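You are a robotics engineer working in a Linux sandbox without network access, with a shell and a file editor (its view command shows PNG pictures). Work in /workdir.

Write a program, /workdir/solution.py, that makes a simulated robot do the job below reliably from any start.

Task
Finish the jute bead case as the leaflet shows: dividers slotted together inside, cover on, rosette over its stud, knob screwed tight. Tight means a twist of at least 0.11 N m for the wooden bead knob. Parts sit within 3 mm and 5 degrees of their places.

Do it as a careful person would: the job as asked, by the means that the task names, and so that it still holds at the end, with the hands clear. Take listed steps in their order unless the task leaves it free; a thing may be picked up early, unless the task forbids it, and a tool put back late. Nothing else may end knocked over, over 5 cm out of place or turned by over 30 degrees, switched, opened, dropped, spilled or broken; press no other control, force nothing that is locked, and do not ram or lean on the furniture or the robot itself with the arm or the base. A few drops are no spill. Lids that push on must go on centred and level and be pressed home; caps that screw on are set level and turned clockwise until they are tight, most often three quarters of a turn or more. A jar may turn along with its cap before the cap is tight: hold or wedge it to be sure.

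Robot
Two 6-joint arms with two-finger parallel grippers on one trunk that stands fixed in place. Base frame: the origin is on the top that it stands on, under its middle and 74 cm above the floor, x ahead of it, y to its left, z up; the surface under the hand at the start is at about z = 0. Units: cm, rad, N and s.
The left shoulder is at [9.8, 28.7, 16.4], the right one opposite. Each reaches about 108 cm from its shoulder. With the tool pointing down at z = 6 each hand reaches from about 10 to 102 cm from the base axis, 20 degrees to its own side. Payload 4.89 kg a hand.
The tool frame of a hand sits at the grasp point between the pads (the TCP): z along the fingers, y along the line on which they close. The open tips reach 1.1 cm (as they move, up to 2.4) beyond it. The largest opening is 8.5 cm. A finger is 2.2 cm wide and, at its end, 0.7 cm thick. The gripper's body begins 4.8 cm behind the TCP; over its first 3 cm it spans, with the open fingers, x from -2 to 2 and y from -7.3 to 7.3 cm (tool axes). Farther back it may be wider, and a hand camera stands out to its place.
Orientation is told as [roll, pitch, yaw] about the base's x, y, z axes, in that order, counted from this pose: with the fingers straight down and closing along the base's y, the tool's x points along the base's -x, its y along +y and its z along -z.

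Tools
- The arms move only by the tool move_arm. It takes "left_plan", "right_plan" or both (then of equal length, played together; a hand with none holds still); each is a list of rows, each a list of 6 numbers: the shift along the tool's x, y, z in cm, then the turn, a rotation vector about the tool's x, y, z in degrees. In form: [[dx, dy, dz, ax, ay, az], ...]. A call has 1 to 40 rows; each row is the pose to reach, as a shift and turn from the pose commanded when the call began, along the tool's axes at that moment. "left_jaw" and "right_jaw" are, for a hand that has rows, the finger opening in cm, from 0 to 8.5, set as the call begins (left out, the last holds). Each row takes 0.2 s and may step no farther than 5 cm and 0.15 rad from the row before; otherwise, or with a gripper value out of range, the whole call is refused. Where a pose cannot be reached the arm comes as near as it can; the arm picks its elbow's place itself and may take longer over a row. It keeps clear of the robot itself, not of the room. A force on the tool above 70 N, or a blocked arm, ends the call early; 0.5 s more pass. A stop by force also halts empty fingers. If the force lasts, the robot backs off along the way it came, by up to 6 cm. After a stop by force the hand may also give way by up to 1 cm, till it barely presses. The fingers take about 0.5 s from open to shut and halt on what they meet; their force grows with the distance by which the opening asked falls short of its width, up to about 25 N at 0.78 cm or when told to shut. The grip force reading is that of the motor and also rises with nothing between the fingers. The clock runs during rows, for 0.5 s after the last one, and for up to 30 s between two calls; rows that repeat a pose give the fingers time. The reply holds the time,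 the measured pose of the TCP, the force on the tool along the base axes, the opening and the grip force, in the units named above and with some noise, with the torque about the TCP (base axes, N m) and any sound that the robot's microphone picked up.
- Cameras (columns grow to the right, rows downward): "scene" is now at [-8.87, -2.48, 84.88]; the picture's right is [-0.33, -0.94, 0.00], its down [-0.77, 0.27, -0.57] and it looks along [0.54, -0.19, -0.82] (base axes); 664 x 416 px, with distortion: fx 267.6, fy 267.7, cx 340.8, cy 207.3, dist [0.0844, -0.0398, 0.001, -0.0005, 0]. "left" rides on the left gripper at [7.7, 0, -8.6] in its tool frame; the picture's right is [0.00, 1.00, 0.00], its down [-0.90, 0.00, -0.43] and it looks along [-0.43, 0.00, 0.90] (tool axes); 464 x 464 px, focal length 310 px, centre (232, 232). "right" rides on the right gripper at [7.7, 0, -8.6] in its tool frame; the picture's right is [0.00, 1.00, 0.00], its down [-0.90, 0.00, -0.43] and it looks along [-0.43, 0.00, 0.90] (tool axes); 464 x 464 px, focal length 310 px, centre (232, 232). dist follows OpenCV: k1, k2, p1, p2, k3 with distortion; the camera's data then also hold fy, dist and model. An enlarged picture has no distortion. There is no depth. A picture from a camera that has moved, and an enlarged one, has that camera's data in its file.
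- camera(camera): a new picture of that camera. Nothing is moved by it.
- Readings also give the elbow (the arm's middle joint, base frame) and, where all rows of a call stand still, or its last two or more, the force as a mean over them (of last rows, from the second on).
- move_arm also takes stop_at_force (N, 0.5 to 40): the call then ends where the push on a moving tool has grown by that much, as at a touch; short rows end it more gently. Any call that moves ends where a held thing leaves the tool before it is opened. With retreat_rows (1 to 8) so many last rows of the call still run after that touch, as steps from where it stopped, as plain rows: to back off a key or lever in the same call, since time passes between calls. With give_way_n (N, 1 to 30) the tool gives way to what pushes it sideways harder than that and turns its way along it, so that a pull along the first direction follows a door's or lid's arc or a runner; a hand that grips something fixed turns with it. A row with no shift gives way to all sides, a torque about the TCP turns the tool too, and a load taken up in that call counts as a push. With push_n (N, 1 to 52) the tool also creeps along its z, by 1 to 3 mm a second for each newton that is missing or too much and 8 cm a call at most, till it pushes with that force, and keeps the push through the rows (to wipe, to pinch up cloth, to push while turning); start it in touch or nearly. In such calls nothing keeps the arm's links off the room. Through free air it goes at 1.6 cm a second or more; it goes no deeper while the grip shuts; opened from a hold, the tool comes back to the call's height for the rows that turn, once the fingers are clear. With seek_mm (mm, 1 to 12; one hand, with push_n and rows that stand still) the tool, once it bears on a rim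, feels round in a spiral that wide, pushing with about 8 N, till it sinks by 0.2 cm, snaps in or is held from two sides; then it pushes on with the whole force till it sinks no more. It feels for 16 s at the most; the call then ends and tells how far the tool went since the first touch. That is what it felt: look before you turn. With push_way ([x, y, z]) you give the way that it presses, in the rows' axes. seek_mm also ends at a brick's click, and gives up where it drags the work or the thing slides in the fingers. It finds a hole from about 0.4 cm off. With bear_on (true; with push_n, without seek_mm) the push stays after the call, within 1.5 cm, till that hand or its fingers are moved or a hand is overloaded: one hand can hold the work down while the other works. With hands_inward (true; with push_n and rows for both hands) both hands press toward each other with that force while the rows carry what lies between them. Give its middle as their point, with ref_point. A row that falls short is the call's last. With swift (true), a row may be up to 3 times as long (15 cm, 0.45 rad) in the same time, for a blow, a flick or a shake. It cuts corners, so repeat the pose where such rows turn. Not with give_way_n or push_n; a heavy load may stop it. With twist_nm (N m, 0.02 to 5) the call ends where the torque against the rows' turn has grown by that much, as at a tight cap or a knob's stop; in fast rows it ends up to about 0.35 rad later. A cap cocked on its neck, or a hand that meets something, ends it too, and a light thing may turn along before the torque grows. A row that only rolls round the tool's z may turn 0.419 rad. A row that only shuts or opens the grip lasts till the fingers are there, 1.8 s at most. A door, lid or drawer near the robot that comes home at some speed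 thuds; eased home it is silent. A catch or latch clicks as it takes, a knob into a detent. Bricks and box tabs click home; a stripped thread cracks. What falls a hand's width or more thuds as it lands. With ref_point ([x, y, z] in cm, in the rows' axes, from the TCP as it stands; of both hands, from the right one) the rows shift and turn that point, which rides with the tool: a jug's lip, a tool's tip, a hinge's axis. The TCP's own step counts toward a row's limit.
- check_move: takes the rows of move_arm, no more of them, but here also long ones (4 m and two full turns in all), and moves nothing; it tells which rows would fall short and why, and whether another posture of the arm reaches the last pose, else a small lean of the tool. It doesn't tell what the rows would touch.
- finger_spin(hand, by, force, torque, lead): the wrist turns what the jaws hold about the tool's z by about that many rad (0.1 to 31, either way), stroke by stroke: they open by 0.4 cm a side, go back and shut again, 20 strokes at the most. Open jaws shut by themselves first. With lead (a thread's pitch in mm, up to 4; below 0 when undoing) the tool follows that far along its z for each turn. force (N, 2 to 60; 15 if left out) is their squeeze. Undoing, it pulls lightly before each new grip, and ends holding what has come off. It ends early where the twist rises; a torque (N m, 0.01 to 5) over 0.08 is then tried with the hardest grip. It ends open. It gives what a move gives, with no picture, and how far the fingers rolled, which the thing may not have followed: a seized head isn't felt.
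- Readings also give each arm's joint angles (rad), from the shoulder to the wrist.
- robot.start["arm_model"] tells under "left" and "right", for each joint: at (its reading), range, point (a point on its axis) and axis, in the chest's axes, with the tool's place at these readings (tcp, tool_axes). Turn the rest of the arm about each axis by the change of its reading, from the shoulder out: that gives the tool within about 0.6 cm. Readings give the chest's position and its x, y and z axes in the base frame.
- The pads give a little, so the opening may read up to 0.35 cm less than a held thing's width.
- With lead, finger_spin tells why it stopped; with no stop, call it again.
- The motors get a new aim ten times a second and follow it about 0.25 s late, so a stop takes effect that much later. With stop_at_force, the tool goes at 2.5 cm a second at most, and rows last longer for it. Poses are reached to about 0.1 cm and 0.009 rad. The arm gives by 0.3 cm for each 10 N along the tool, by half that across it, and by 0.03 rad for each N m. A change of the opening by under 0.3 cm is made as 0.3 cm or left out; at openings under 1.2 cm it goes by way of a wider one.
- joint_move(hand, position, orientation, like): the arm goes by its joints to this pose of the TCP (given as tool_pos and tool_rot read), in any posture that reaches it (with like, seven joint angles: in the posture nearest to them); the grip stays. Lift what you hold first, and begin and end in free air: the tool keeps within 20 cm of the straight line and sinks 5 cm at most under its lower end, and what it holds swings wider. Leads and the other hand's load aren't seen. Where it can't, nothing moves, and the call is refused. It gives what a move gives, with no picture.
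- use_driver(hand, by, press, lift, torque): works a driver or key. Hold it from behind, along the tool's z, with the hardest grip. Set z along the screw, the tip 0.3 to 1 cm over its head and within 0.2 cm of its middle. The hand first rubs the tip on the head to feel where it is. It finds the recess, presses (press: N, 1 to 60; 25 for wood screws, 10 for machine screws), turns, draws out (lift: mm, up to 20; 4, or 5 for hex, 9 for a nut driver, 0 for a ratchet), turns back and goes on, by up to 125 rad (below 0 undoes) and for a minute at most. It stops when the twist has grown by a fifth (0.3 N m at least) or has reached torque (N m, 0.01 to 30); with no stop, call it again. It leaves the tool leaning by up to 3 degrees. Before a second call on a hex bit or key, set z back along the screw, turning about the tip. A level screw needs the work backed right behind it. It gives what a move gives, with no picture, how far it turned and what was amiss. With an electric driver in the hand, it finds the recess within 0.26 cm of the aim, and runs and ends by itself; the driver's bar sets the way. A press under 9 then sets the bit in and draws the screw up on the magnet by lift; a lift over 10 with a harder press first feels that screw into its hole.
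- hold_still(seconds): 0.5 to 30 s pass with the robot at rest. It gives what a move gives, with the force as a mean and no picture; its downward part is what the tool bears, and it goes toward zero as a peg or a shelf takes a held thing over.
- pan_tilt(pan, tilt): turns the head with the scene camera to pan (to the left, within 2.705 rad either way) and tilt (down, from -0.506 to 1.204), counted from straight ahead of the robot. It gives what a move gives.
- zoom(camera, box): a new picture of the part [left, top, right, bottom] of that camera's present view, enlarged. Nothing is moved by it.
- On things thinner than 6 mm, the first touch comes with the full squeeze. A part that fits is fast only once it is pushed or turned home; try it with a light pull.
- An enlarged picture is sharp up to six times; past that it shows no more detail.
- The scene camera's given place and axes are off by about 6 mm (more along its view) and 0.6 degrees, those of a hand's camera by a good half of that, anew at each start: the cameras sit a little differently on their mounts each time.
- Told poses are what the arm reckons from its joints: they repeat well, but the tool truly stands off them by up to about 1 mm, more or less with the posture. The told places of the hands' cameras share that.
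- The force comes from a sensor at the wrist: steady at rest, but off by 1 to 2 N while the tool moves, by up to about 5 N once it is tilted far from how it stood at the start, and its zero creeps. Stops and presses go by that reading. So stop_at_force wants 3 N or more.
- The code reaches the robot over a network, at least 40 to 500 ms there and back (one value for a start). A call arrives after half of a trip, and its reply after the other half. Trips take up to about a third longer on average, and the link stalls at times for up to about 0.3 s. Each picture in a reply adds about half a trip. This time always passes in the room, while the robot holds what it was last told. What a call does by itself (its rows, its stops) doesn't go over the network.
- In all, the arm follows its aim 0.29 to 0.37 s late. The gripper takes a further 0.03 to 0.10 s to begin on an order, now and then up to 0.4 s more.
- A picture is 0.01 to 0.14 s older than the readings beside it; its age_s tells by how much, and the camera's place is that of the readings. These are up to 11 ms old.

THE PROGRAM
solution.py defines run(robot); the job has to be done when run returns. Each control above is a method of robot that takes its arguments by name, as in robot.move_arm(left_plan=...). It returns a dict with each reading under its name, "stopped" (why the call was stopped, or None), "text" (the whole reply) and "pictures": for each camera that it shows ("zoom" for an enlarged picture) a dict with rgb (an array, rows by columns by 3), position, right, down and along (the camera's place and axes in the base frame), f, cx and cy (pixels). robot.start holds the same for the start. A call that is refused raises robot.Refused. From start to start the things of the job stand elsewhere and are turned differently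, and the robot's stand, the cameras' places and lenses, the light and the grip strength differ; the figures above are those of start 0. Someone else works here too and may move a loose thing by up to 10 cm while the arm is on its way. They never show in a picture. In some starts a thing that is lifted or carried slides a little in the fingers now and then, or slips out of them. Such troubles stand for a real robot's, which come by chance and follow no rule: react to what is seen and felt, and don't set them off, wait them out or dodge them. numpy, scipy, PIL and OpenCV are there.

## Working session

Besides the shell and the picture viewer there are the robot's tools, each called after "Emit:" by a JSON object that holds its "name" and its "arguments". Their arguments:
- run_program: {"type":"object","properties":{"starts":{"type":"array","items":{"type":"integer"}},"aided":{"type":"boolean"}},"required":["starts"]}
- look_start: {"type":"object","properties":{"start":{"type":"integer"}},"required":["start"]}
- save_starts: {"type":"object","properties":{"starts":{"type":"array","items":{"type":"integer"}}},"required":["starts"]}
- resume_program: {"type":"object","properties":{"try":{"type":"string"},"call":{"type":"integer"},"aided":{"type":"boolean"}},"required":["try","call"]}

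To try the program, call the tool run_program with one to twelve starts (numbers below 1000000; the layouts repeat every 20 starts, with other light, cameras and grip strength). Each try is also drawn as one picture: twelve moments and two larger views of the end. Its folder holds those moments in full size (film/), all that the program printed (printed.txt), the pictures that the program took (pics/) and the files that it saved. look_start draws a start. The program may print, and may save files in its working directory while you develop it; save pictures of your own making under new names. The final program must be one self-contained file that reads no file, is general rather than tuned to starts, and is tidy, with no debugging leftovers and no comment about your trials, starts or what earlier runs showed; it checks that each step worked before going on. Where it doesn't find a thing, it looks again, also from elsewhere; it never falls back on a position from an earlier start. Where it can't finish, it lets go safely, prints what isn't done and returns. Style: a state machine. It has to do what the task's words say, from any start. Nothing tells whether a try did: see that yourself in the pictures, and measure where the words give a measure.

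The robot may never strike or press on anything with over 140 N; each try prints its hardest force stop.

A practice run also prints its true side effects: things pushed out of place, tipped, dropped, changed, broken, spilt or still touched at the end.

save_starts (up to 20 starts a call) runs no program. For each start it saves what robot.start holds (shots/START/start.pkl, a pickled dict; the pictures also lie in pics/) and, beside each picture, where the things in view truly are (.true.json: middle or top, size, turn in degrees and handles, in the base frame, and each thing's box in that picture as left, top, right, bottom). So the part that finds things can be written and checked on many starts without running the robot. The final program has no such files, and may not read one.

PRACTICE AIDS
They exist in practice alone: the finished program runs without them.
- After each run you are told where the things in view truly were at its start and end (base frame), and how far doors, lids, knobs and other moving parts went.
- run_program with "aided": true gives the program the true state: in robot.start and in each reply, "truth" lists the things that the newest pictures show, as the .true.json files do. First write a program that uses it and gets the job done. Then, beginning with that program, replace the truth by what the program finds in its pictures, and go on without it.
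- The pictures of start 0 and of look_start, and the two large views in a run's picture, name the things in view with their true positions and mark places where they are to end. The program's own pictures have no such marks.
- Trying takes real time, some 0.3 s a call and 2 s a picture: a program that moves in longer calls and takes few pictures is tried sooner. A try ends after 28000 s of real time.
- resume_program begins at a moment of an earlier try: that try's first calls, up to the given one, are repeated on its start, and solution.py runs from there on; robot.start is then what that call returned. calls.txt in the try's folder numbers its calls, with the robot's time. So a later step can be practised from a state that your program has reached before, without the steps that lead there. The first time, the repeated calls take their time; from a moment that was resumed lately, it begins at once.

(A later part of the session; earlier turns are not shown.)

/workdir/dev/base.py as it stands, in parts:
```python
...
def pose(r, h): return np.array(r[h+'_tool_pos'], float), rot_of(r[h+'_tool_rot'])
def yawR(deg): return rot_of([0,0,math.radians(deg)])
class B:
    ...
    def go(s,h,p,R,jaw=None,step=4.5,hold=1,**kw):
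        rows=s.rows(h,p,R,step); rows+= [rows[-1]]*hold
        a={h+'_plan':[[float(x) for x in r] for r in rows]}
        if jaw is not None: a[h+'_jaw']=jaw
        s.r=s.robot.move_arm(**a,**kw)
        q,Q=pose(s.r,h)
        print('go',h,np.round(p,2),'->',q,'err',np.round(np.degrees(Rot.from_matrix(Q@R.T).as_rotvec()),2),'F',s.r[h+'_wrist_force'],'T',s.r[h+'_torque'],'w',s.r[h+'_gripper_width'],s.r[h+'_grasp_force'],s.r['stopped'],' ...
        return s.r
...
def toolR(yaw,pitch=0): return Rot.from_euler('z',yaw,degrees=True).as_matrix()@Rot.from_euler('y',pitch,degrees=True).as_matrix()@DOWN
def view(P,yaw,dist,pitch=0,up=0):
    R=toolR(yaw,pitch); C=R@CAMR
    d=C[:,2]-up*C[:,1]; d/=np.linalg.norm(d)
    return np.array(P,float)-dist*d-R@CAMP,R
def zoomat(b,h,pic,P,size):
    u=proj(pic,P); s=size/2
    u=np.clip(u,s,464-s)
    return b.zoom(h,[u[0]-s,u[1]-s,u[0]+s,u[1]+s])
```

Emit:
{"name": "run_program", "arguments": {"starts": [0,2,3,4,5,6,7,8], "aided": true}}

```text
start 0: the program ran to its end; ended at 113 s after 67 calls; force stops 0; side effects: none; picture: runs/008_start0/film.png
truly, at the start (base frame, cm): long card divider middle [32.5, 14.0, 2.8], turned 0.0 degrees; long card divider middle [32.5, 19.5, 2.8], turned 0.0 degrees; short card divider middle [32.5, 25.0, 2.8], turned 0.0 degrees; short card divider middle [32.5, 30.5, 2.8], turned 0.0 degrees; short card divider middle [32.5, 36.0, 2.8], turned 0.0 degrees; bead case cover middle [37.9, -20.2, 3.2], turned -102.0 degrees; pierced rosette middle [22.3, -39.0, 1.2], turned 59.0 degrees; wooden bead knob middle [44.6, -36.6, 1.4], turned -9.0 degrees; bead case leaflet middle [59.7, 2.4, 13.3], turned -90.0 degrees; jute bead case middle [32.5, 0.5, 3.5], turned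 -90.0 degrees; project board middle [32.5, 0.5, 1.4], turned -90.0 degrees
truly, at the end (base frame, cm): long card divider middle [30.8, 0.6, 3.3], turned 90.0 degrees; short card divider middle [32.5, -3.2, 3.3], turned 0.0 degrees; short card divider middle [32.5, 0.6, 3.3], turned 0.0 degrees; short card divider middle [32.6, 4.3, 3.3], turned 0.0 degrees; bead case cover middle [32.5, 0.5, 7.7], turned -90.0 degrees; pierced rosette middle [22.3, -39.0, 1.2], turned 59.0 degrees; wooden bead knob middle [44.6, -36.6, 1.4], turned -9.0 degrees; jute bead case middle [32.5, 0.5, 3.5], turned -90.0 degrees; project board middle [32.5, 0.5, 1.4], turned -90.0 degrees; bead case leaflet middle [59.7, 2.4, 13.3], turned -90.0 degrees
[('longdiv', [32.5, 14.0, 2.8], 0.0, 0), ('longdiv', [32.5, 19.5, 2.8], 0.0, 0), ('shortdiv', [32.5, 25.0, 2.8], 0.0, 0), ('shortdiv', [32.5, 30.5, 2.8], 0.0, 0), ('shortdiv', [32.5, 36.0, 2.8], 0.0, 0), ('beadcov', [37.9, -20.2, 3.2], -102.0, 0), ('piercedros', [22.3, -39.0, 1.2], 59.0, 19), ('woodenkno', [44.6, -36.6, 1.4], -9.0, 27), ('beadlea', [59.7, 2.4, 13.3], -90.0, 0), ('jutecas', [32.5, 0.5, 3.5], -90.0, 0), ('projectboa', [32.5, 0.5, 1.4], -90.0, 0)]
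    lift0 card [0.  0.1 2.7] 0.0 0 [6.9, 10.8] 0.27
    above card [-0.  -0.   2.6] 90.0 0 [6.4, 10.3] 0.27
    in 5.97 card [-0.   0.   2.7] 90.0 0 [1.4, 5.2] 0.27
    lift1 card [0.1 0.1 2.6] 0.0 0 [6.9, 10.8] 0.27
    above card [-0.1 -0.1  2.7] 90.0 0 [6.4, 10.3] 0.27
    in 5.94 card [-0.1 -0.   2.6] 90.0 0 [1.4, 5.2] 0.27
    lift2 card [-0.   0.   2.7] 0.0 0 [6.7, 10.6] 0.27
    above card [-0.   0.   2.7] 0.0 0 [6.4, 10.2] 0.27
    in 6.02 card [-0.   0.1  2.7] 0.0 0 [1.4, 5.2] 0.27
    lift3 card [-0.   0.   2.8] 0.0 0 [6.8, 10.6] 0.27
    above card [-0.1  0.1  2.7] 0.0 0 [6.4, 10.2] 0.27
    in 6.01 card [-0.   0.   2.7] 0.0 0 [1.4, 5.2] 0.27
    lift4 card [0.1 0.1 2.7] 0.0 0 [6.9, 10.7] 0.27
    above card [-0.   0.1  2.7] 0.0 0 [6.4, 10.2] 0.27
    in 5.97 card [-0.   0.   2.7] 0.0 0 [1.4, 5.2] 0.27
    lift cover [0.1 0.  1.8] -102.0 0 [7.2, 12.0] 2.99
    above cover [0.  0.1 1.8] -90.0 0 [6.4, 11.0] 2.99
    in 9.51 cover [ 0.1 -0.   1.8] -90.0 0 [5.4, 10.0] 2.99
[('longdiv', [30.8, 0.6, 3.3], 90.0, 0), ('shortdiv', [32.5, -3.2, 3.3], 0.0, 1), ('shortdiv', [32.5, 0.6, 3.3], 0.0, 1), ('shortdiv', [32.6, 4.3, 3.3], 0.0, 0), ('beadcov', [32.5, 0.5, 7.7], -90.0, 0), ('piercedros', [22.3, -39.0, 1.2], 59.0, 19), ('woodenkno', [44.6, -36.6, 1.4], -9.0, 27), ('jutecas', [32.5, 0.5, 3.5], -90.0, 0), ('projectboa', [32.5, 0.5, 1.4], -90.0, 0), ('beadlea', [59.7, 2.4, 13.3], -90.0, 0)]

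start 2: the program ran to its end; ended at 135 s after 67 calls; force stops 0; side effects: none; picture: runs/008_start2/film.png
truly, at the start (base frame, cm): long card divider middle [32.5, 9.0, 2.8], turned 0.0 degrees; long card divider middle [32.5, 14.5, 2.8], turned 0.0 degrees; short card divider middle [32.5, 20.0, 2.8], turned 0.0 degrees; short card divider middle [32.5, 25.5, 2.8], turned 0.0 degrees; short card divider middle [32.5, 31.0, 2.8], turned 0.0 degrees; bead case cover middle [32.5, -26.0, 3.2], turned -90.0 degrees; pierced rosette middle [21.3, -38.6, 1.3], turned -51.0 degrees; wooden bead knob middle [19.1, -29.5, 1.1], turned 86.0 degrees; bead case leaflet middle [59.3, -6.5, 13.3], turned -100.0 degrees; jute bead case middle [32.5, -4.5, 3.5], turned -90.0 degrees
truly, at the end (base frame, cm): bead case cover middle [32.5, -4.5, 7.7], turned -90.0 degrees; pierced rosette middle [21.3, -38.6, 1.3], turned -51.0 degrees; wooden bead knob middle [19.1, -29.5, 1.1], turned 86.0 degrees; jute bead case middle [32.5, -4.5, 3.5], turned -90.0 degrees; project board middle [32.5, -4.5, 1.4], turned -90.0 degrees; bead case leaflet middle [59.3, -6.5, 13.3], turned -100.0 degrees
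[('longdiv', [32.5, 9.0, 2.8], 0.0, 0), ('longdiv', [32.5, 14.5, 2.8], 0.0, 0), ('shortdiv', [32.5, 20.0, 2.8], 0.0, 0), ('shortdiv', [32.5, 25.5, 2.8], 0.0, 0), ('shortdiv', [32.5, 31.0, 2.8], 0.0, 0), ('beadcov', [32.5, -26.0, 3.2], -90.0, 0), ('piercedros', [21.3, -38.6, 1.3], -51.0, 22), ('woodenkno', [19.1, -29.5, 1.1], 86.0, 90), ('beadlea', [59.3, -6.5, 13.3], -100.0, 0), ('jutecas', [32.5, -4.5, 3.5], -90.0, 0)]
    lift0 card [0.  0.  2.7] 0.0 0 [6.9, 10.7] 0.28
    above card [ 0.  -0.   2.7] 90.0 0 [6.4, 10.2] 0.28
    in 5.98 card [-0.   0.1  2.7] 90.0 0 [1.4, 5.2] 0.28
    lift1 card [0.  0.  2.8] 0.0 0 [6.8, 10.7] 0.28
    above card [ 0.1 -0.   2.7] 90.0 0 [6.4, 10.2] 0.28
    in 6.00 card [0.  0.  2.7] 90.0 0 [1.4, 5.2] 0.28
    lift2 card [ 0.  -0.   2.7] 0.0 1 [6.8, 10.7] 0.28
    above card [-0.   0.   2.8] 0.0 0 [6.4, 10.2] 0.28
    in 5.99 card [-0.1 -0.1  2.7] 0.0 0 [1.4, 5.2] 0.28
    lift3 card [-0.   0.   2.7] 0.0 0 [7.0, 10.8] 0.28
    above card [ 0.  -0.   2.7] 0.0 0 [6.5, 10.3] 0.28
    in 5.98 card [-0.  -0.   2.7] 0.0 0 [1.4, 5.2] 0.28
    lift4 card [-0.  -0.   2.8] 0.0 0 [6.8, 10.6] 0.28
    above card [ 0.1 -3.9  7.7] 0.0 0 [1.4, 5.2] 0.28
    in 6.03 card [ 0.  -3.7  2.7] 0.0 0 [1.4, 5.2] 0.28
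    lift cover [-0.   0.   1.8] -90.0 0 [7.3, 11.9] 2.97
    above cover [-0.   0.   1.8] -90.0 0 [6.4, 11.1] 2.97
    in 9.49 cover [ 0.  -0.   1.8] -90.0 0 [5.4, 10.0] 2.97
[('beadcov', [32.5, -4.5, 7.7], -90.0, 0), ('piercedros', [21.3, -38.6, 1.3], -51.0, 22), ('woodenkno', [19.1, -29.5, 1.1], 86.0, 90), ('jutecas', [32.5, -4.5, 3.5], -90.0, 0), ('projectboa', [32.5, -4.5, 1.4], -90.0, 0), ('beadlea', [59.3, -6.5, 13.3], -100.0, 0)]

start 3: the program ran to its end; ended at 120 s after 67 calls; force stops 0; side effects: none; picture: runs/008_start3/film.png
truly, at the start (base frame, cm): long card divider middle [32.5, 14.0, 2.8], turned 0.0 degrees; long card divider middle [32.5, 19.5, 2.8], turned 0.0 degrees; short card divider middle [32.5, 25.0, 2.8], turned 0.0 degrees; short card divider middle [32.5, 30.5, 2.8], turned 0.0 degrees; short card divider middle [32.5, 36.0, 2.8], turned 0.0 degrees; bead case cover middle [34.3, -19.8, 3.2], turned 76.0 degrees; pierced rosette middle [12.5, -25.4, 0.5], turned 142.0 degrees; wooden bead knob middle [44.7, -32.8, 1.4], turned -113.0 degrees; bead case leaflet middle [58.4, 0.7, 13.3], turned -98.0 degrees; jute bead case middle [32.5, 0.5, 3.5], turned -90.0 degrees; project board middle [32.5, 0.5, 1.4], turned -90.0 degrees
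truly, at the end (base frame, cm): short card divider middle [32.6, -3.2, 3.3], turned 0.0 degrees; short card divider middle [32.5, 0.5, 3.3], turned 0.0 degrees; short card divider middle [32.5, 4.3, 3.3], turned 0.0 degrees; bead case cover middle [32.5, 0.5, 7.7], turned 90.0 degrees; pierced rosette middle [12.5, -25.4, 0.5], turned 142.0 degrees; wooden bead knob middle [44.7, -32.8, 1.4], turned -115.0 degrees; jute bead case middle [32.5, 0.5, 3.5], turned -90.0 degrees; project board middle [32.5, 0.5, 1.4], turned -90.0 degrees; bead case leaflet middle [58.4, 0.7, 13.3], turned -98.0 degrees
truly, parts that move: light switch rocker turns from -7 (shut) to 7 (open) degrees: 7 at the start, 7 to 7 on the way, 7 at the end
[('longdiv', [32.5, 14.0, 2.8], 0.0, 0), ('longdiv', [32.5, 19.5, 2.8], 0.0, 0), ('shortdiv', [32.5, 25.0, 2.8], 0.0, 0), ('shortdiv', [32.5, 30.5, 2.8], 0.0, 0), ('shortdiv', [32.5, 36.0, 2.8], 0.0, 0), ('beadcov', [34.3, -19.8, 3.2], 76.0, 0), ('piercedros', [12.5, -25.4, 0.5], 142.0, 0), ('woodenkno', [44.7, -32.8, 1.4], -113.0, 29), ('beadlea', [58.4, 0.7, 13.3], -98.0, 0), ('jutecas', [32.5, 0.5, 3.5], -90.0, 0), ('projectboa', [32.5, 0.5, 1.4], -90.0, 0)]
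    lift0 card [0.  0.  2.7] 0.0 1 [6.9, 10.8] 0.27
    above card [-0.1  0.   2.7] 90.0 0 [6.4, 10.2] 0.27
    in 6.01 card [ 0.  -0.   2.7] 90.0 0 [1.4, 5.2] 0.27
    lift1 card [0.1 0.  2.7] 0.0 0 [6.9, 10.7] 0.27
    above card [ 0.  -0.   2.7] 90.0 0 [6.4, 10.2] 0.27
    in 6.24 card [-0.  -0.   2.9] 90.0 0 [1.4, 5.2] 0.27
    lift2 card [-0.   0.1  2.6] 0.0 0 [7.0, 10.8] 0.27
    above card [-0.1  0.   2.6] 0.0 0 [6.4, 10.3] 0.27
    in 5.97 card [-0.1  0.   2.7] 0.0 0 [1.4, 5.2] 0.27
    lift3 card [ 0.1 -0.   2.7] 0.0 1 [6.8, 10.7] 0.27
    above card [ 0.  -0.   2.7] 0.0 1 [6.4, 10.3] 0.27
    in 6.04 card [ 0.  -0.   2.7] 0.0 0 [1.4, 5.2] 0.27
    lift4 card [-0.  -0.   2.8] 0.0 0 [6.8, 10.6] 0.27
    above card [0.  0.  2.7] 0.0 0 [6.4, 10.2] 0.27
    in 6.01 card [-0.   0.   2.7] 0.0 0 [1.4, 5.2] 0.27
    lift cover [ 0.1 -0.   1.8] 76.0 1 [7.1, 11.9] 2.91
    above cover [0.  0.  1.8] 90.0 1 [6.3, 11.1] 2.91
    in 9.51 cover [0.  0.  1.8] 90.0 0 [5.4, 10.1] 2.91
[('longdiv', [34.2, 0.5, 3.3], 90.0, 0), ('longdiv', [30.8, 0.5, 3.3], 90.0, 0), ('shortdiv', [32.6, -3.2, 3.3], 0.0, 0), ('shortdiv', [32.5, 0.5, 3.3], 0.0, 0), ('shortdiv', [32.5, 4.3, 3.3], 0.0, 0), ('beadcov', [32.5, 0.5, 7.7], 90.0, 0), ('piercedros', [12.5, -25.4, 0.5], 142.0, 0), ('woodenkno', [44.7, -32.8, 1.4], -115.0, 27), ('jutecas', [32.5, 0.5, 3.5], -90.0, 0), ('projectboa', [32.5, 0.5, 1.4], -90.0, 0), ('beadlea', [58.4, 0.7, 13.3], -98.0, 0)]

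start 4: the program ran to its end; ended at 108 s after 67 calls; force stops 0; side effects: none; picture: runs/008_start4/film.png
truly, at the start (base frame, cm): long card divider middle [27.5, 19.0, 2.8], turned 0.0 degrees; long card divider middle [27.5, 24.5, 2.8], turned 0.0 degrees; short card divider middle [27.5, 30.0, 2.8], turned 0.0 degrees; short card divider middle [27.5, 35.5, 2.8], turned 0.0 degrees; short card divider middle [27.5, 41.0, 2.8], turned 0.0 degrees; bead case cover middle [31.4, -15.3, 3.2], turned 2.0 degrees; pierced rosette middle [17.1, -29.6, 1.4], turned -71.0 degrees; wooden bead knob middle [35.8, -29.2, 1.9], turned 99.0 degrees; bead case leaflet middle [51.4, 6.7, 13.3], turned -90.0 degrees; jute bead case middle [27.5, 5.5, 3.5], turned -90.0 degrees; project board middle [27.5, 5.5, 1.4], turned -90.0 degrees
truly, at the end (base frame, cm): long card divider middle [29.1, 5.6, 3.8], turned 90.0 degrees; long card divider middle [25.7, 5.7, 3.3], turned 90.0 degrees; short card divider middle [27.4, 1.8, 3.9], turned 0.0 degrees; short card divider middle [27.4, 5.6, 3.6], turned 0.0 degrees; short card divider middle [27.1, 9.7, 6.3], turned -4.0 degrees; bead case cover middle [30.6, -11.2, 3.2], turned 20.0 degrees; pierced rosette middle [17.1, -29.6, 1.4], turned -71.0 degrees; wooden bead knob middle [35.8, -29.2, 1.9], turned 99.0 degrees; jute bead case middle [27.4, 5.6, 3.5], turned -90.0 degrees; project board middle [27.5, 5.5, 1.4], turned -90.0 degrees; bead case leaflet middle [51.4, 6.7, 13.3], turned -90.0 degrees
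truly, parts that move: light switch rocker turns from -7 (shut) to 7 (open) degrees: 7 at the start, 7 to 7 on the way, 7 at the end
, [27.5, 5.5, 1.4], -90.0, 0)]
    lift0 card [-0.  -0.   2.7] 0.0 0 [6.9, 10.7] 0.29
    above card [-0.1  0.1  2.7] 90.0 1 [6.4, 10.2] 0.29
    in 5.96 card [-0.1  0.2  2.7] 90.0 0 [1.4, 5.2] 0.29
    lift1 card [-0.  -0.   2.8] 0.0 0 [6.8, 10.6] 0.29
    above card [-0.1  0.1  2.7] 90.0 0 [6.3, 10.2] 0.29
    in 6.03 card [-0.1  0.1  2.7] 90.0 0 [1.4, 5.2] 0.29
    lift2 card [-0.  -0.1  2.8] 0.0 0 [6.8, 10.6] 0.29
    above card [0.  0.  2.7] 0.0 0 [6.4, 10.2] 0.29
    in 6.03 card [ 0.  -0.   2.7] 0.0 0 [1.4, 5.2] 0.29
  EXTRA 61.0 left [27.5 35.5  5.5] ["left hand out of reach, approached as far as the arm can: row 2 (row 2: the arm would meet the robot's body; short by 0.6 cm and 0.0 rad)"] [27.54, 35.54, 6.16] 2.0 0.0
  EXTRA 62.5 left [27.5 35.5  5.5] ["left hand out of reach, approached as far as the arm can: row 1 (row 1: the arm would meet the robot's body; short by 0.7 cm and 0.0 rad)"] [27.55, 35.53, 6.17] 0.29 20.6
    lift3 card [ 0.  -0.1  3.4] 0.0 0 [6.2, 10.0] 0.29
    above card [-1.6  0.   7.7] 90.0 0 [1.4, 5.2] 0.29
    in 6.64 card [-1.6  0.   3.3] 90.0 0 [1.4, 5.2] 0.29
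  EXTRA 76.9 left [27.5 41.   5.5] ["left hand out of reach, approached as far as the arm can: row 2 (row 2: the arm would meet the robot's body; short by 0.7 cm and 0.0 rad)"] [27.57, 40.98, 6.22] 2.0 0.0
  EXTRA 78.4 left [27.5 41.   5.5] ["left hand out of reach, approached as far as the arm can: row 1 (row 1: the arm would meet the robot's body; short by 0.7 cm and 0.0 rad)"] [27.58, 40.98, 6.23] 0.29 21.1
    lift4 card [ 0.1 -0.   3.4] 0.0 1 [6.2, 10.0] 0.29
    above card [0.2 0.  3.7] 0.0 6 [5.1, 9.9] 0.29
    in 10.21 card [ 0.5 -0.   3.5] 0.0 18 [3.4, 10.0] 0.32
    lift cover [-0.   0.   1.7] 2.0 0 [7.3, 12.0] 3.01
  EXTRA 99.5 right [27.5  5.5 11.5] ['stopped in row 5 (right hand): the held thing left the tool; the commanded pose is now the measured one'] [29.92, -7.53, 11.48] 0.0 19.1
    above cover [ -3.1 -16.7   7.3] 20.0 0 [0.9, 5.5] 0.0
    in 8.37 cover [ -3.2 -16.7   5.1] 20.0 0 [0.9, 5.5] 0.0
[('longdiv', [29.1, 5.6, 3.8], 90.0, 4), ('longdiv', [25.7, 5.7, 3.3], 90.0, 0), ('shortdiv', [27.4, 1.8, 3.9], 0.0, 4), ('shortdiv', [27.4, 5.6, 3.6], 0.0, 4), ('shortdiv', [27.1, 9.7, 6.3], -4.0, 22), ('beadcov', [30.6, -11.2, 3.2], 20.0, 0), ('piercedros', [17.1, -29.6, 1.4], -71.0, 0), ('woodenkno', [35.8, -29.2, 1.9], 99.0, 0), ('jutecas', [27.4, 5.6, 3.5], -90.0, 0), ('projectboa', [27.5, 5.5, 1.4], -90.0, 0), ('beadlea', [51.4, 6.7, 13.3], -90.0, 0)]

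start 5: the program ran to its end; ended at 99 s after 66 calls; force stops 0; side effects: none; picture: runs/008_start5/film.png
truly, at the start (base frame, cm): long card divider middle [32.5, 14.0, 2.8], turned 0.0 degrees; long card divider middle [32.5, 19.5, 2.8], turned 0.0 degrees; short card divider middle [32.5, 25.0, 2.8], turned 0.0 degrees; short card divider middle [32.5, 30.5, 2.8], turned 0.0 degrees; short card divider middle [32.5, 36.0, 2.8], turned 0.0 degrees; bead case cover middle [32.5, -21.0, 3.2], turned -90.0 degrees; pierced rosette middle [21.6, -36.2, 1.4], turned -119.0 degrees; wooden bead knob middle [42.5, -22.4, 1.9], turned 145.0 degrees; bead case leaflet middle [59.0, -10.1, 13.3], turned -88.0 degrees; jute bead case middle [32.5, 0.5, 3.5], turned -90.0 degrees; project board middle [32.5, 0.5, 1.4], turned -90.0 degrees
truly, at the end (base frame, cm): long card divider middle [34.2, 0.5, 3.3], turned 90.0 degrees; long card divider middle [30.8, 0.5, 3.3], turned 90.0 degrees; short card divider middle [32.4, -3.3, 3.3], turned 0.0 degrees; short card divider middle [32.4, 30.5, 2.8], turned 0.0 degrees; bead case cover middle [32.5, 0.5, 7.7], turned -90.0 degrees; pierced rosette middle [21.6, -36.2, 1.4], turned -119.0 degrees; wooden bead knob middle [42.5, -22.4, 1.9], turned 145.0 degrees; jute bead case middle [32.5, 0.5, 3.5], turned -90.0 degrees; project board middle [32.5, 0.5, 1.4], turned -90.0 degrees; bead case leaflet middle [59.0, -10.1, 13.3], turned -88.0 degrees
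[('longdiv', [32.5, 14.0, 2.8], 0.0, 0), ('longdiv', [32.5, 19.5, 2.8], 0.0, 0), ('shortdiv', [32.5, 25.0, 2.8], 0.0, 0), ('shortdiv', [32.5, 30.5, 2.8], 0.0, 0), ('shortdiv', [32.5, 36.0, 2.8], 0.0, 0), ('beadcov', [32.5, -21.0, 3.2], -90.0, 0), ('piercedros', [21.6, -36.2, 1.4], -119.0, 0), ('woodenkno', [42.5, -22.4, 1.9], 145.0, 0), ('beadlea', [59.0, -10.1, 13.3], -88.0, 0), ('jutecas', [32.5, 0.5, 3.5], -90.0, 0), ('projectboa', [32.5, 0.5, 1.4], -90.0, 0)]
    lift0 card [-0.1  0.   2.6] 0.0 0 [6.9, 10.8] 0.3
    above card [ 0.  -0.1  2.6] 90.0 0 [6.5, 10.3] 0.3
    in 5.95 card [ 0.  -0.1  2.7] 90.0 0 [1.4, 5.2] 0.3
    lift1 card [ 0.  -0.   2.7] 0.0 0 [6.9, 10.8] 0.3
    above card [ 0.1 -0.1  2.7] 90.0 0 [6.4, 10.2] 0.3
    in 6.01 card [ 0.1 -0.1  2.7] 90.0 0 [1.4, 5.2] 0.3
    lift2 card [ 0.1 -0.   2.7] 0.0 1 [6.8, 10.7] 0.3
    above card [ 0.1 -0.   2.7] 0.0 0 [6.5, 10.3] 0.3
    in 6.01 card [ 0.1 -0.   2.7] 0.0 0 [1.4, 5.2] 0.3
  EXTRA 61.5 left [32.5 30.5 11.5] ['stopped in row 4 (left hand): the held thing left the tool; the commanded pose is now the measured one'] [32.49, 30.53, 11.41] 0.0 35.5
    lift3 card [ 0.1 -0.1  8.6] 0.0 2 [0.9, 4.7] 0.0
    above card [-1.7  0.   7.8] 90.0 0 [1.4, 5.2] 0.0
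LOST [('longdiv', [34.2, 0.5, 3.3], 90.0, 0), ('longdiv', [30.8, 0.5, 3.3], 90.0, 0), ('shortdiv', [32.4, -3.3, 3.3], 0.0, 0), ('shortdiv', [32.4, 30.4, 2.8], 0.0, 2), ('shortdiv', [32.5, 36.0, 2.8], 0.0, 0), ('beadcov', [32.5, -21.0, 3.2], -90.0, 0), ('piercedros', [21.6, -36.2, 1.4], -119.0, 0), ('woodenkno', [42.5, -22.4, 1.9], 145.0, 0), ('jutecas', [32.5, 0.5, 3.5], -90.0, 0), ('projectboa', [32.5, 0.5, 1.4], -90.0, 0), ('beadlea', [59.0, -10.1, 13.3], -88.0, 0)]
    lift4 card [0.1 0.  2.8] 0.0 1 [6.7, 10.6] 0.3
    above card [ 0.1 -0.   2.8] 0.0 0 [6.3, 10.2] 0.3
    in 6.05 card [ 0.1 -0.   2.7] 0.0 0 [1.4, 5.2] 0.3
    lift cover [ 0.  -0.   1.8] -90.0 0 [7.3, 11.9] 2.89
    above cover [0.  0.  1.8] -90.0 0 [6.4, 11.0] 2.89
    in 9.48 cover [0.  0.  1.8] -90.0 0 [5.4, 10.0] 2.89
[('longdiv', [34.2, 0.5, 3.3], 90.0, 0), ('longdiv', [30.8, 0.5, 3.3], 90.0, 0), ('shortdiv', [32.4, -3.3, 3.3], 0.0, 0), ('shortdiv', [32.4, 30.5, 2.8], 0.0, 0), ('beadcov', [32.5, 0.5, 7.7], -90.0, 0), ('piercedros', [21.6, -36.2, 1.4], -119.0, 0), ('woodenkno', [42.5, -22.4, 1.9], 145.0, 0), ('jutecas', [32.5, 0.5, 3.5], -90.0, 0), ('projectboa', [32.5, 0.5, 1.4], -90.0, 0), ('beadlea', [59.0, -10.1, 13.3], -88.0, 0)]

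start 6: the program ran to its end; ended at 104 s after 67 calls; force stops 0; side effects: none; picture: runs/008_start6/film.png
truly, at the start (base frame, cm): long card divider middle [32.5, 4.0, 2.8], turned 0.0 degrees; long card divider middle [32.5, 9.5, 2.8], turned 0.0 degrees; short card divider middle [32.5, 15.0, 2.8], turned 0.0 degrees; short card divider middle [32.5, 20.5, 2.8], turned 0.0 degrees; short card divider middle [32.5, 26.0, 2.8], turned 0.0 degrees; bead case cover middle [36.8, -28.8, 3.2], turned -45.0 degrees; pierced rosette middle [22.6, -36.5, 1.4], turned -91.0 degrees; wooden bead knob middle [42.9, -46.8, 1.9], turned -156.0 degrees; bead case leaflet middle [59.8, -5.0, 13.3], turned -89.0 degrees; jute bead case middle [32.5, -9.5, 3.5], turned -90.0 degrees
truly, at the end (base frame, cm): long card divider middle [34.2, -9.5, 3.3], turned 90.0 degrees; long card divider middle [30.8, -9.5, 3.3], turned 90.0 degrees; short card divider middle [32.6, -13.3, 3.3], turned 0.0 degrees; short card divider middle [32.5, -9.5, 3.3], turned 0.0 degrees; short card divider middle [32.5, -5.7, 3.3], turned 0.0 degrees; bead case cover middle [32.6, -9.6, 7.7], turned -90.0 degrees; pierced rosette middle [22.6, -36.5, 1.4], turned -90.0 degrees; wooden bead knob middle [42.9, -46.8, 1.9], turned -156.0 degrees; jute bead case middle [32.5, -9.5, 3.5], turned -90.0 degrees; project board middle [32.5, -9.5, 1.4], turned -90.0 degrees; bead case leaflet middle [59.8, -5.0, 13.3], turned -89.0 degrees
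[('longdiv', [32.5, 4.0, 2.8], 0.0, 0), ('longdiv', [32.5, 9.5, 2.8], 0.0, 0), ('shortdiv', [32.5, 15.0, 2.8], 0.0, 0), ('shortdiv', [32.5, 20.5, 2.8], 0.0, 0), ('shortdiv', [32.5, 26.0, 2.8], 0.0, 0), ('beadcov', [36.8, -28.8, 3.2], -45.0, 0), ('piercedros', [22.6, -36.5, 1.4], -91.0, 0), ('woodenkno', [42.9, -46.8, 1.9], -156.0, 0), ('beadlea', [59.8, -5.0, 13.3], -89.0, 0), ('jutecas', [32.5, -9.5, 3.5], -90.0, 0)]
    lift0 card [0.  0.  2.7] 0.0 0 [6.9, 10.7] 0.28
    above card [ 0.  -0.   2.7] 90.0 0 [6.4, 10.3] 0.28
    in 6.00 card [0.1 0.  2.7] 90.0 0 [1.4, 5.2] 0.28
    lift1 card [-0.  -0.   2.6] 0.0 0 [6.9, 10.7] 0.28
    above card [0.1 0.  2.7] 90.0 0 [6.5, 10.4] 0.28
    in 5.97 card [ 0.  -0.   2.7] 90.0 0 [1.4, 5.2] 0.28
    lift2 card [ 0.  -0.   2.8] 0.0 0 [6.8, 10.7] 0.28
    above card [-0.  -0.   2.7] 0.0 0 [6.4, 10.2] 0.28
    in 6.03 card [-0.1  0.1  2.7] 0.0 0 [1.4, 5.2] 0.28
    lift3 card [ 0.  -0.   2.7] 0.0 1 [6.8, 10.6] 0.28
    above card [0.1 0.  2.8] 0.0 0 [6.4, 10.2] 0.28
    in 6.05 card [0.1 0.  2.7] 0.0 0 [1.4, 5.2] 0.28
    lift4 card [0.1 0.  2.7] 0.0 0 [6.9, 10.7] 0.28
    above card [ 0.  -0.   2.6] 0.0 0 [6.5, 10.3] 0.28
    in 5.97 card [ 0.  -0.   2.7] 0.0 0 [1.4, 5.2] 0.28
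    lift cover [-0.1  0.   1.8] -45.0 0 [7.2, 11.8] 2.92
    above cover [-0.1 -0.   1.8] -91.0 0 [6.4, 11.1] 2.92
    in 9.70 cover [-0.1  0.   1.8] -90.0 2 [5.4, 10.4] 2.92
[('longdiv', [34.2, -9.5, 3.3], 90.0, 0), ('longdiv', [30.8, -9.5, 3.3], 90.0, 0), ('shortdiv', [32.6, -13.3, 3.3], 0.0, 0), ('shortdiv', [32.5, -9.5, 3.3], 0.0, 0), ('shortdiv', [32.5, -5.7, 3.3], 0.0, 0), ('beadcov', [32.6, -9.6, 7.7], -90.0, 0), ('piercedros', [22.6, -36.5, 1.4], -90.0, 0), ('woodenkno', [42.9, -46.8, 1.9], -156.0, 0), ('jutecas', [32.5, -9.5, 3.5], -90.0, 0), ('projectboa', [32.5, -9.5, 1.4], -90.0, 0), ('beadlea', [59.8, -5.0, 13.3], -89.0, 0)]

start 7: the program ran to its end; ended at 115 s after 67 calls; force stops 0; side effects: none; picture: runs/008_start7/film.png
truly, at the start (base frame, cm): long card divider middle [32.5, 9.0, 2.8], turned 0.0 degrees; long card divider middle [32.5, 14.5, 2.8], turned 0.0 degrees; short card divider middle [32.5, 20.0, 2.8], turned 0.0 degrees; short card divider middle [32.5, 25.5, 2.8], turned 0.0 degrees; short card divider middle [32.5, 31.0, 2.8], turned 0.0 degrees; bead case cover middle [38.1, -23.9, 3.2], turned -81.0 degrees; pierced rosette middle [21.8, -36.6, 1.4], turned 131.0 degrees; wooden bead knob middle [40.2, -46.0, 1.1], turned -177.0 degrees; bead case leaflet middle [59.9, 6.0, 13.3], turned -94.0 degrees; jute bead case middle [32.5, -4.5, 3.5], turned -90.0 degrees; project board middle [32.5, -4.5, 1.4], turned -90.0 degrees
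truly, at the end (base frame, cm): bead case cover middle [32.5, -4.5, 7.7], turned -90.0 degrees; pierced rosette middle [21.8, -36.6, 1.4], turned 131.0 degrees; wooden bead knob middle [40.2, -46.0, 1.1], turned -177.0 degrees; jute bead case middle [32.5, -4.5, 3.5], turned -90.0 degrees; project board middle [32.5, -4.5, 1.4], turned -90.0 degrees; bead case leaflet middle [59.9, 6.0, 13.3], turned -94.0 degrees
[('longdiv', [32.5, 9.0, 2.8], 0.0, 0), ('longdiv', [32.5, 14.5, 2.8], 0.0, 0), ('shortdiv', [32.5, 20.0, 2.8], 0.0, 0), ('shortdiv', [32.5, 25.5, 2.8], 0.0, 0), ('shortdiv', [32.5, 31.0, 2.8], 0.0, 0), ('beadcov', [38.1, -23.9, 3.2], -81.0, 0), ('piercedros', [21.8, -36.6, 1.4], 131.0, 0), ('woodenkno', [40.2, -46.0, 1.1], -177.0, 90), ('beadlea', [59.9, 6.0, 13.3], -94.0, 0), ('jutecas', [32.5, -4.5, 3.5], -90.0, 0), ('projectboa', [32.5, -4.5, 1.4], -90.0, 0)]
    lift0 card [0.  0.  2.7] 0.0 1 [6.8, 10.7] 0.27
    above card [0.  0.1 2.8] 90.0 0 [6.3, 10.2] 0.27
    in 6.03 card [0.1 0.  2.7] 90.0 0 [1.4, 5.2] 0.27
    lift1 card [-0.   0.   2.7] 0.0 0 [6.7, 10.6] 0.27
    above card [ 0.  -0.   2.8] 90.0 0 [6.3, 10.1] 0.27
    in 6.05 card [0.  0.  2.7] 90.0 0 [1.4, 5.2] 0.27
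    lift2 card [-0.  -0.1  2.7] 0.0 1 [6.7, 10.6] 0.27
    above card [ 0.1 -0.   2.8] 0.0 0 [6.3, 10.1] 0.27
    in 6.05 card [ 0.1 -0.   2.7] 0.0 0 [1.4, 5.2] 0.27
    lift3 card [ 0.1 -0.   2.8] 0.0 0 [6.7, 10.6] 0.27
    above card [0.1 0.  2.7] 0.0 0 [6.4, 10.2] 0.27
    in 6.05 card [0.1 0.  2.7] 0.0 0 [1.4, 5.2] 0.27
    lift4 card [-0.   0.   2.7] 0.0 1 [6.7, 10.6] 0.27
    above card [ 0.1 -3.8  7.7] 0.0 0 [1.4, 5.2] 0.27
    in 6.05 card [ 0.1 -3.8  2.8] 0.0 0 [1.4, 5.2] 0.27
    lift cover [0.  0.  1.8] -81.0 0 [7.3, 11.9] 2.97
    above cover [ 0.  -0.   1.8] -91.0 0 [6.5, 11.1] 2.97
    in 9.59 cover [-0.  -0.   1.8] -90.0 0 [5.5, 10.2] 2.97
[('longdiv', [34.2, -4.5, 3.3], 90.0, 0), ('longdiv', [30.8, -4.5, 3.3], 90.0, 0), ('beadcov', [32.5, -4.5, 7.7], -90.0, 0), ('piercedros', [21.8, -36.6, 1.4], 131.0, 0), ('woodenkno', [40.2, -46.0, 1.1], -177.0, 90), ('jutecas', [32.5, -4.5, 3.5], -90.0, 0), ('projectboa', [32.5, -4.5, 1.4], -90.0, 0), ('beadlea', [59.9, 6.0, 13.3], -94.0, 0)]

start 8: the program ran to its end; ended at 110 s after 67 calls; force stops 0; side effects: none; picture: runs/008_start8/film.png
truly, at the start (base frame, cm): long card divider middle [32.5, 14.0, 2.8], turned 0.0 degrees; long card divider middle [32.5, 19.5, 2.8], turned 0.0 degrees; short card divider middle [32.5, 25.0, 2.8], turned 0.0 degrees; short card divider middle [32.5, 30.5, 2.8], turned 0.0 degrees; short card divider middle [32.5, 36.0, 2.8], turned 0.0 degrees; bead case cover middle [36.5, -20.4, 3.2], turned -63.0 degrees; pierced rosette middle [20.7, -38.2, 1.1], turned 170.0 degrees; wooden bead knob middle [19.2, -19.7, 1.1], turned 82.0 degrees; bead case leaflet middle [59.8, -4.4, 13.3], turned -90.0 degrees; jute bead case middle [32.5, 0.5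, 3.5], turned -90.0 degrees; project board middle [32.5, 0.5, 1.4], turned -90.0 degrees
truly, at the end (base frame, cm): long card divider middle [34.3, 0.5, 3.3], turned 90.0 degrees; long card divider middle [30.9, 0.5, 3.3], turned 90.0 degrees; short card divider middle [32.6, -3.3, 3.3], turned 0.0 degrees; short card divider middle [32.5, 0.4, 3.3], turned 0.0 degrees; short card divider middle [32.5, 4.3, 3.3], turned 0.0 degrees; bead case cover middle [32.5, 0.5, 7.7], turned -90.0 degrees; pierced rosette middle [20.7, -38.2, 1.1], turned 170.0 degrees; wooden bead knob middle [19.2, -19.7, 1.1], turned 82.0 degrees; jute bead case middle [32.6, 0.4, 3.5], turned -90.0 degrees; project board middle [32.5, 0.5, 1.4], turned -90.0 degrees; bead case leaflet middle [59.8, -4.4, 13.3], turned -90.0 degrees
[('longdiv', [32.5, 14.0, 2.8], 0.0, 0), ('longdiv', [32.5, 19.5, 2.8], 0.0, 0), ('shortdiv', [32.5, 25.0, 2.8], 0.0, 0), ('shortdiv', [32.5, 30.5, 2.8], 0.0, 0), ('shortdiv', [32.5, 36.0, 2.8], 0.0, 0), ('beadcov', [36.5, -20.4, 3.2], -63.0, 0), ('piercedros', [20.7, -38.2, 1.1], 170.0, 17), ('woodenkno', [19.2, -19.7, 1.1], 82.0, 90), ('beadlea', [59.8, -4.4, 13.3], -90.0, 0), ('jutecas', [32.5, 0.5, 3.5], -90.0, 0), ('projectboa', [32.5, 0.5, 1.4], -90.0, 0)]
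    lift0 card [-0.   0.   2.7] 0.0 0 [6.9, 10.7] 0.29
    above card [ 0.  -0.1  2.7] 90.0 0 [6.4, 10.2] 0.29
    in 6.03 card [ 0.  -0.   2.7] 90.0 0 [1.4, 5.2] 0.29
    lift1 card [ 0.  -0.   2.7] 0.0 0 [6.8, 10.8] 0.29
    above card [ 0.1 -0.   2.6] 90.0 0 [6.3, 10.2] 0.29
    in 6.00 card [0.1 0.  2.7] 90.0 0 [1.4, 5.2] 0.29
    lift2 card [ 0.  -0.   2.7] 0.0 0 [6.9, 10.7] 0.29
    above card [-0.  -0.   2.7] 0.0 0 [6.4, 10.2] 0.29
    in 6.02 card [ 0.  -0.   2.7] 0.0 0 [1.4, 5.2] 0.29
    lift3 card [-0.1  0.   2.7] 0.0 0 [6.7, 10.6] 0.29
    above card [-0.   0.   2.8] 0.0 0 [6.3, 10.1] 0.29
    in 6.06 card [-0.  -0.1  2.8] 0.0 0 [1.4, 5.2] 0.29
    lift4 card [-0.   0.   2.8] 0.0 0 [6.7, 10.5] 0.29
    above card [-0.  -0.   2.8] 0.0 0 [6.3, 10.1] 0.29
    in 6.08 card [0.  0.  2.8] 0.0 0 [1.4, 5.2] 0.29
    lift cover [ 0.1 -0.   1.7] -63.0 0 [7.4, 12.0] 2.96
    above cover [ 0.  -0.   1.8] -90.0 0 [6.5, 11.1] 2.96
    in 9.44 cover [0.  0.  1.7] -90.0 0 [5.4, 10.0] 2.96
[('longdiv', [34.3, 0.5, 3.3], 90.0, 0), ('longdiv', [30.9, 0.5, 3.3], 90.0, 0), ('shortdiv', [32.6, -3.3, 3.3], 0.0, 0), ('shortdiv', [32.5, 0.4, 3.3], 0.0, 0), ('shortdiv', [32.5, 4.3, 3.3], 0.0, 0), ('beadcov', [32.5, 0.5, 7.7], -90.0, 0), ('piercedros', [20.7, -38.2, 1.1], 170.0, 17), ('woodenkno', [19.2, -19.7, 1.1], 82.0, 90), ('jutecas', [32.6, 0.4, 3.5], -90.0, 0), ('projectboa', [32.5, 0.5, 1.4], -90.0, 0), ('beadlea', [59.8, -4.4, 13.3], -90.0, 0)]
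```

```bash
cd /workdir; sed -i "s/^        print('go',h/        say('go',h/" dev/base.py; cat >> dev/base.py <<'EOF'
def say(*a):
    with open('log.txt','a') as f: print(*a,file=f)
def extra(r): return [l for l in r['text'].split('\n') if not any(l.startswith(s) for s in ('t:','left_','right_','chest','head','left joints','right joints'))]
EOF
cat > dev/ex7.py <<'EOF'
def run(robot):
    b=B(robot); log=[]
    def tr(name):
        t=b.r.get('truth') or []
        c=[x for x in t if name in x['name']]
        say('   truth',[(x['name'][:9],x['centre'],x['yaw'],x['tilt']) for x in c]); return c[0] if c else None
    def pic(h,tag,zs=()):
        r=robot.camera(camera=h); b.r['truth']=r.get('truth'); p=r['pictures'][h]; log.append((tag,h,dict(b.r),p))
        for Q,s in zs: log.append((tag+'z',h,dict(b.r),zoomat(b,h,p,Q,s)))
    b.r=robot.hold_still(seconds=0.5)
    h='right'
    R=toolR(0,25); tip=np.array([21.3,-26.3,1.35]); p=tip-R[:,2]*2.2
    b.go(h,[30,-22,16],R,jaw=6.5); b.go(h,p+[1,0,6],R); pic(h,'ros')
    b.go(h,p,R,step=2); b.go(h,p,R,jaw=0,hold=3); pic(h,'ros',[(tip,150)]); tr('ros')
    b.go(h,p+[1,0,3],R,step=2); R2=toolR(0,47-0); b.go(h,[32.5,-21,6],R2); pic(h,'ros'); x=tr('ros')
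    b.go(h,[32.5,-21,1.5],R2,step=.5,stop_at_force=4); tr('ros')
    p,R=pose(b.r,h); b.go(h,p,R,jaw=6.5,hold=2); b.go(h,p+[0,0,6],R); pic(h,'ros'); x=tr('ros')
    c=x['centre']; b.go(h,[c[0],c[1],8],yawR(0)); b.go(h,[c[0],c[1],3.25],yawR(0),step=2); b.go(h,[c[0],c[1],3.25],yawR(0),jaw=0,hold=3)
    b.go(h,[c[0],c[1],14],yawR(0)); pic(h,'ros',[([c[0],c[1],12],160)]); tr('ros')
    b.go(h,[32.5,.5,13],yawR(0)); pic(h,'ros',[([32.5,.5,10.8],160)]); tr('ros')
    # underside
    b.go(h,[32.5,.5,24],toolR(90,-50)); p,R=view([32.5,2,22.5],-90,17,-65,0.1); b.go('left',p+[0,5,0],R); b.go('left',p,R); pic('left','under',[([32.5,2,22.5],130)]); b.go('left',p+[0,8,0],R)
    b.go(h,[32.5,.5,13],yawR(0))
    b.go(h,[32.5,.5,9.8],yawR(0),step=.3,stop_at_force=4); pic(h,'ros'); tr('ros'); say(extra(b.r))
    p,R=pose(b.r,h); b.go(h,p,R,jaw=6.5,hold=2); b.go(h,[32.5,.5,16],R); pic(h,'ros',[([32.5,.5,9],120)]); tr('ros')
    b.go(h,[21.7,-12.9,16],yawR(0),jaw=4); b.go(h,[21.7,-12.9,3.7],yawR(0),step=2); b.go(h,[21.7,-12.9,3.7],yawR(0),jaw=0,hold=3); pic(h,'knob',[([21.7,-12.9,2],110)])
    b.go(h,[21.7,-12.9,16],yawR(0)); tr('knob')
    b.go(h,[32.5,.5,24],toolR(90,-50)); p,R=view([32.5,2,22.5],-90,17,-65,0.1); b.go('left',p,R); pic('left','under',[([32.5,2,22.5],80)]); b.go('left',p+[0,18,0],R)
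    b.go(h,[32.5,.5,13.6],yawR(0)); pic(h,'knob',[([32.5,.5,11],110)]); tr('knob')
    b.go(h,[32.5,.5,10.5],yawR(0),step=.2,stop_at_force=4); pic(h,'knob',[([32.5,.5,10],110)]); tr('knob'); say(extra(b.r))
    for i in range(3):
        b.r=robot.finger_spin(hand=h,by=25,force=15,torque=0.16,lead=1.0); say(b.r['t'],b.r['right_tool_pos'],b.r['right_tool_rot'],b.r['right_gripper_width'],b.r['stopped'],extra(b.r)); pic(h,'knob'); tr('knob')
        if b.r['stopped'] or 'twist' in b.r['text']: break
    pickle.dump(log,open('log.pkl','wb'))
EOF
cat dev/base.py dev/ex7.py > solution.py
```

```text
(no output)
```

Emit:
{"name": "resume_program", "arguments": {"try": "005_start1", "call": 90, "aided": true}}

```text
start 1: the program ran to its end; ended at 358 s after 60 calls; force stops 0; side effects: none; picture: runs/009_start1/film.png
truly, at the start (base frame, cm): long card divider middle [32.5, 14.0, 2.8], turned 0.0 degrees; long card divider middle [32.5, 19.5, 2.8], turned 0.0 degrees; short card divider middle [32.5, 25.0, 2.8], turned 0.0 degrees; short card divider middle [32.5, 30.5, 2.8], turned 0.0 degrees; short card divider middle [32.5, 36.0, 2.8], turned 0.0 degrees; bead case cover middle [32.5, -21.0, 3.2], turned -90.0 degrees; pierced rosette middle [21.3, -26.3, 1.3], turned -94.0 degrees; wooden bead knob middle [21.7, -12.9, 1.9], turned 97.0 degrees; bead case leaflet middle [58.9, 0.6, 13.3], turned -98.0 degrees; jute bead case middle [32.5, 0.5, 3.5], turned -90.0 degrees; project board middle [32.5, 0.5, 1.4], turned -90.0 degrees
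truly, at the end (base frame, cm): bead case cover middle [32.5, 0.5, 7.7], turned -89.0 degrees; pierced rosette middle [32.5, 0.5, 8.3], turned -86.0 degrees; wooden bead knob middle [32.5, 0.5, 9.8], turned 84.0 degrees; jute bead case middle [32.5, 0.5, 3.5], turned -90.0 degrees; project board middle [32.5, 0.5, 1.4], turned -90.0 degrees; bead case leaflet middle [58.9, 0.6, 13.3], turned -98.0 degrees
```

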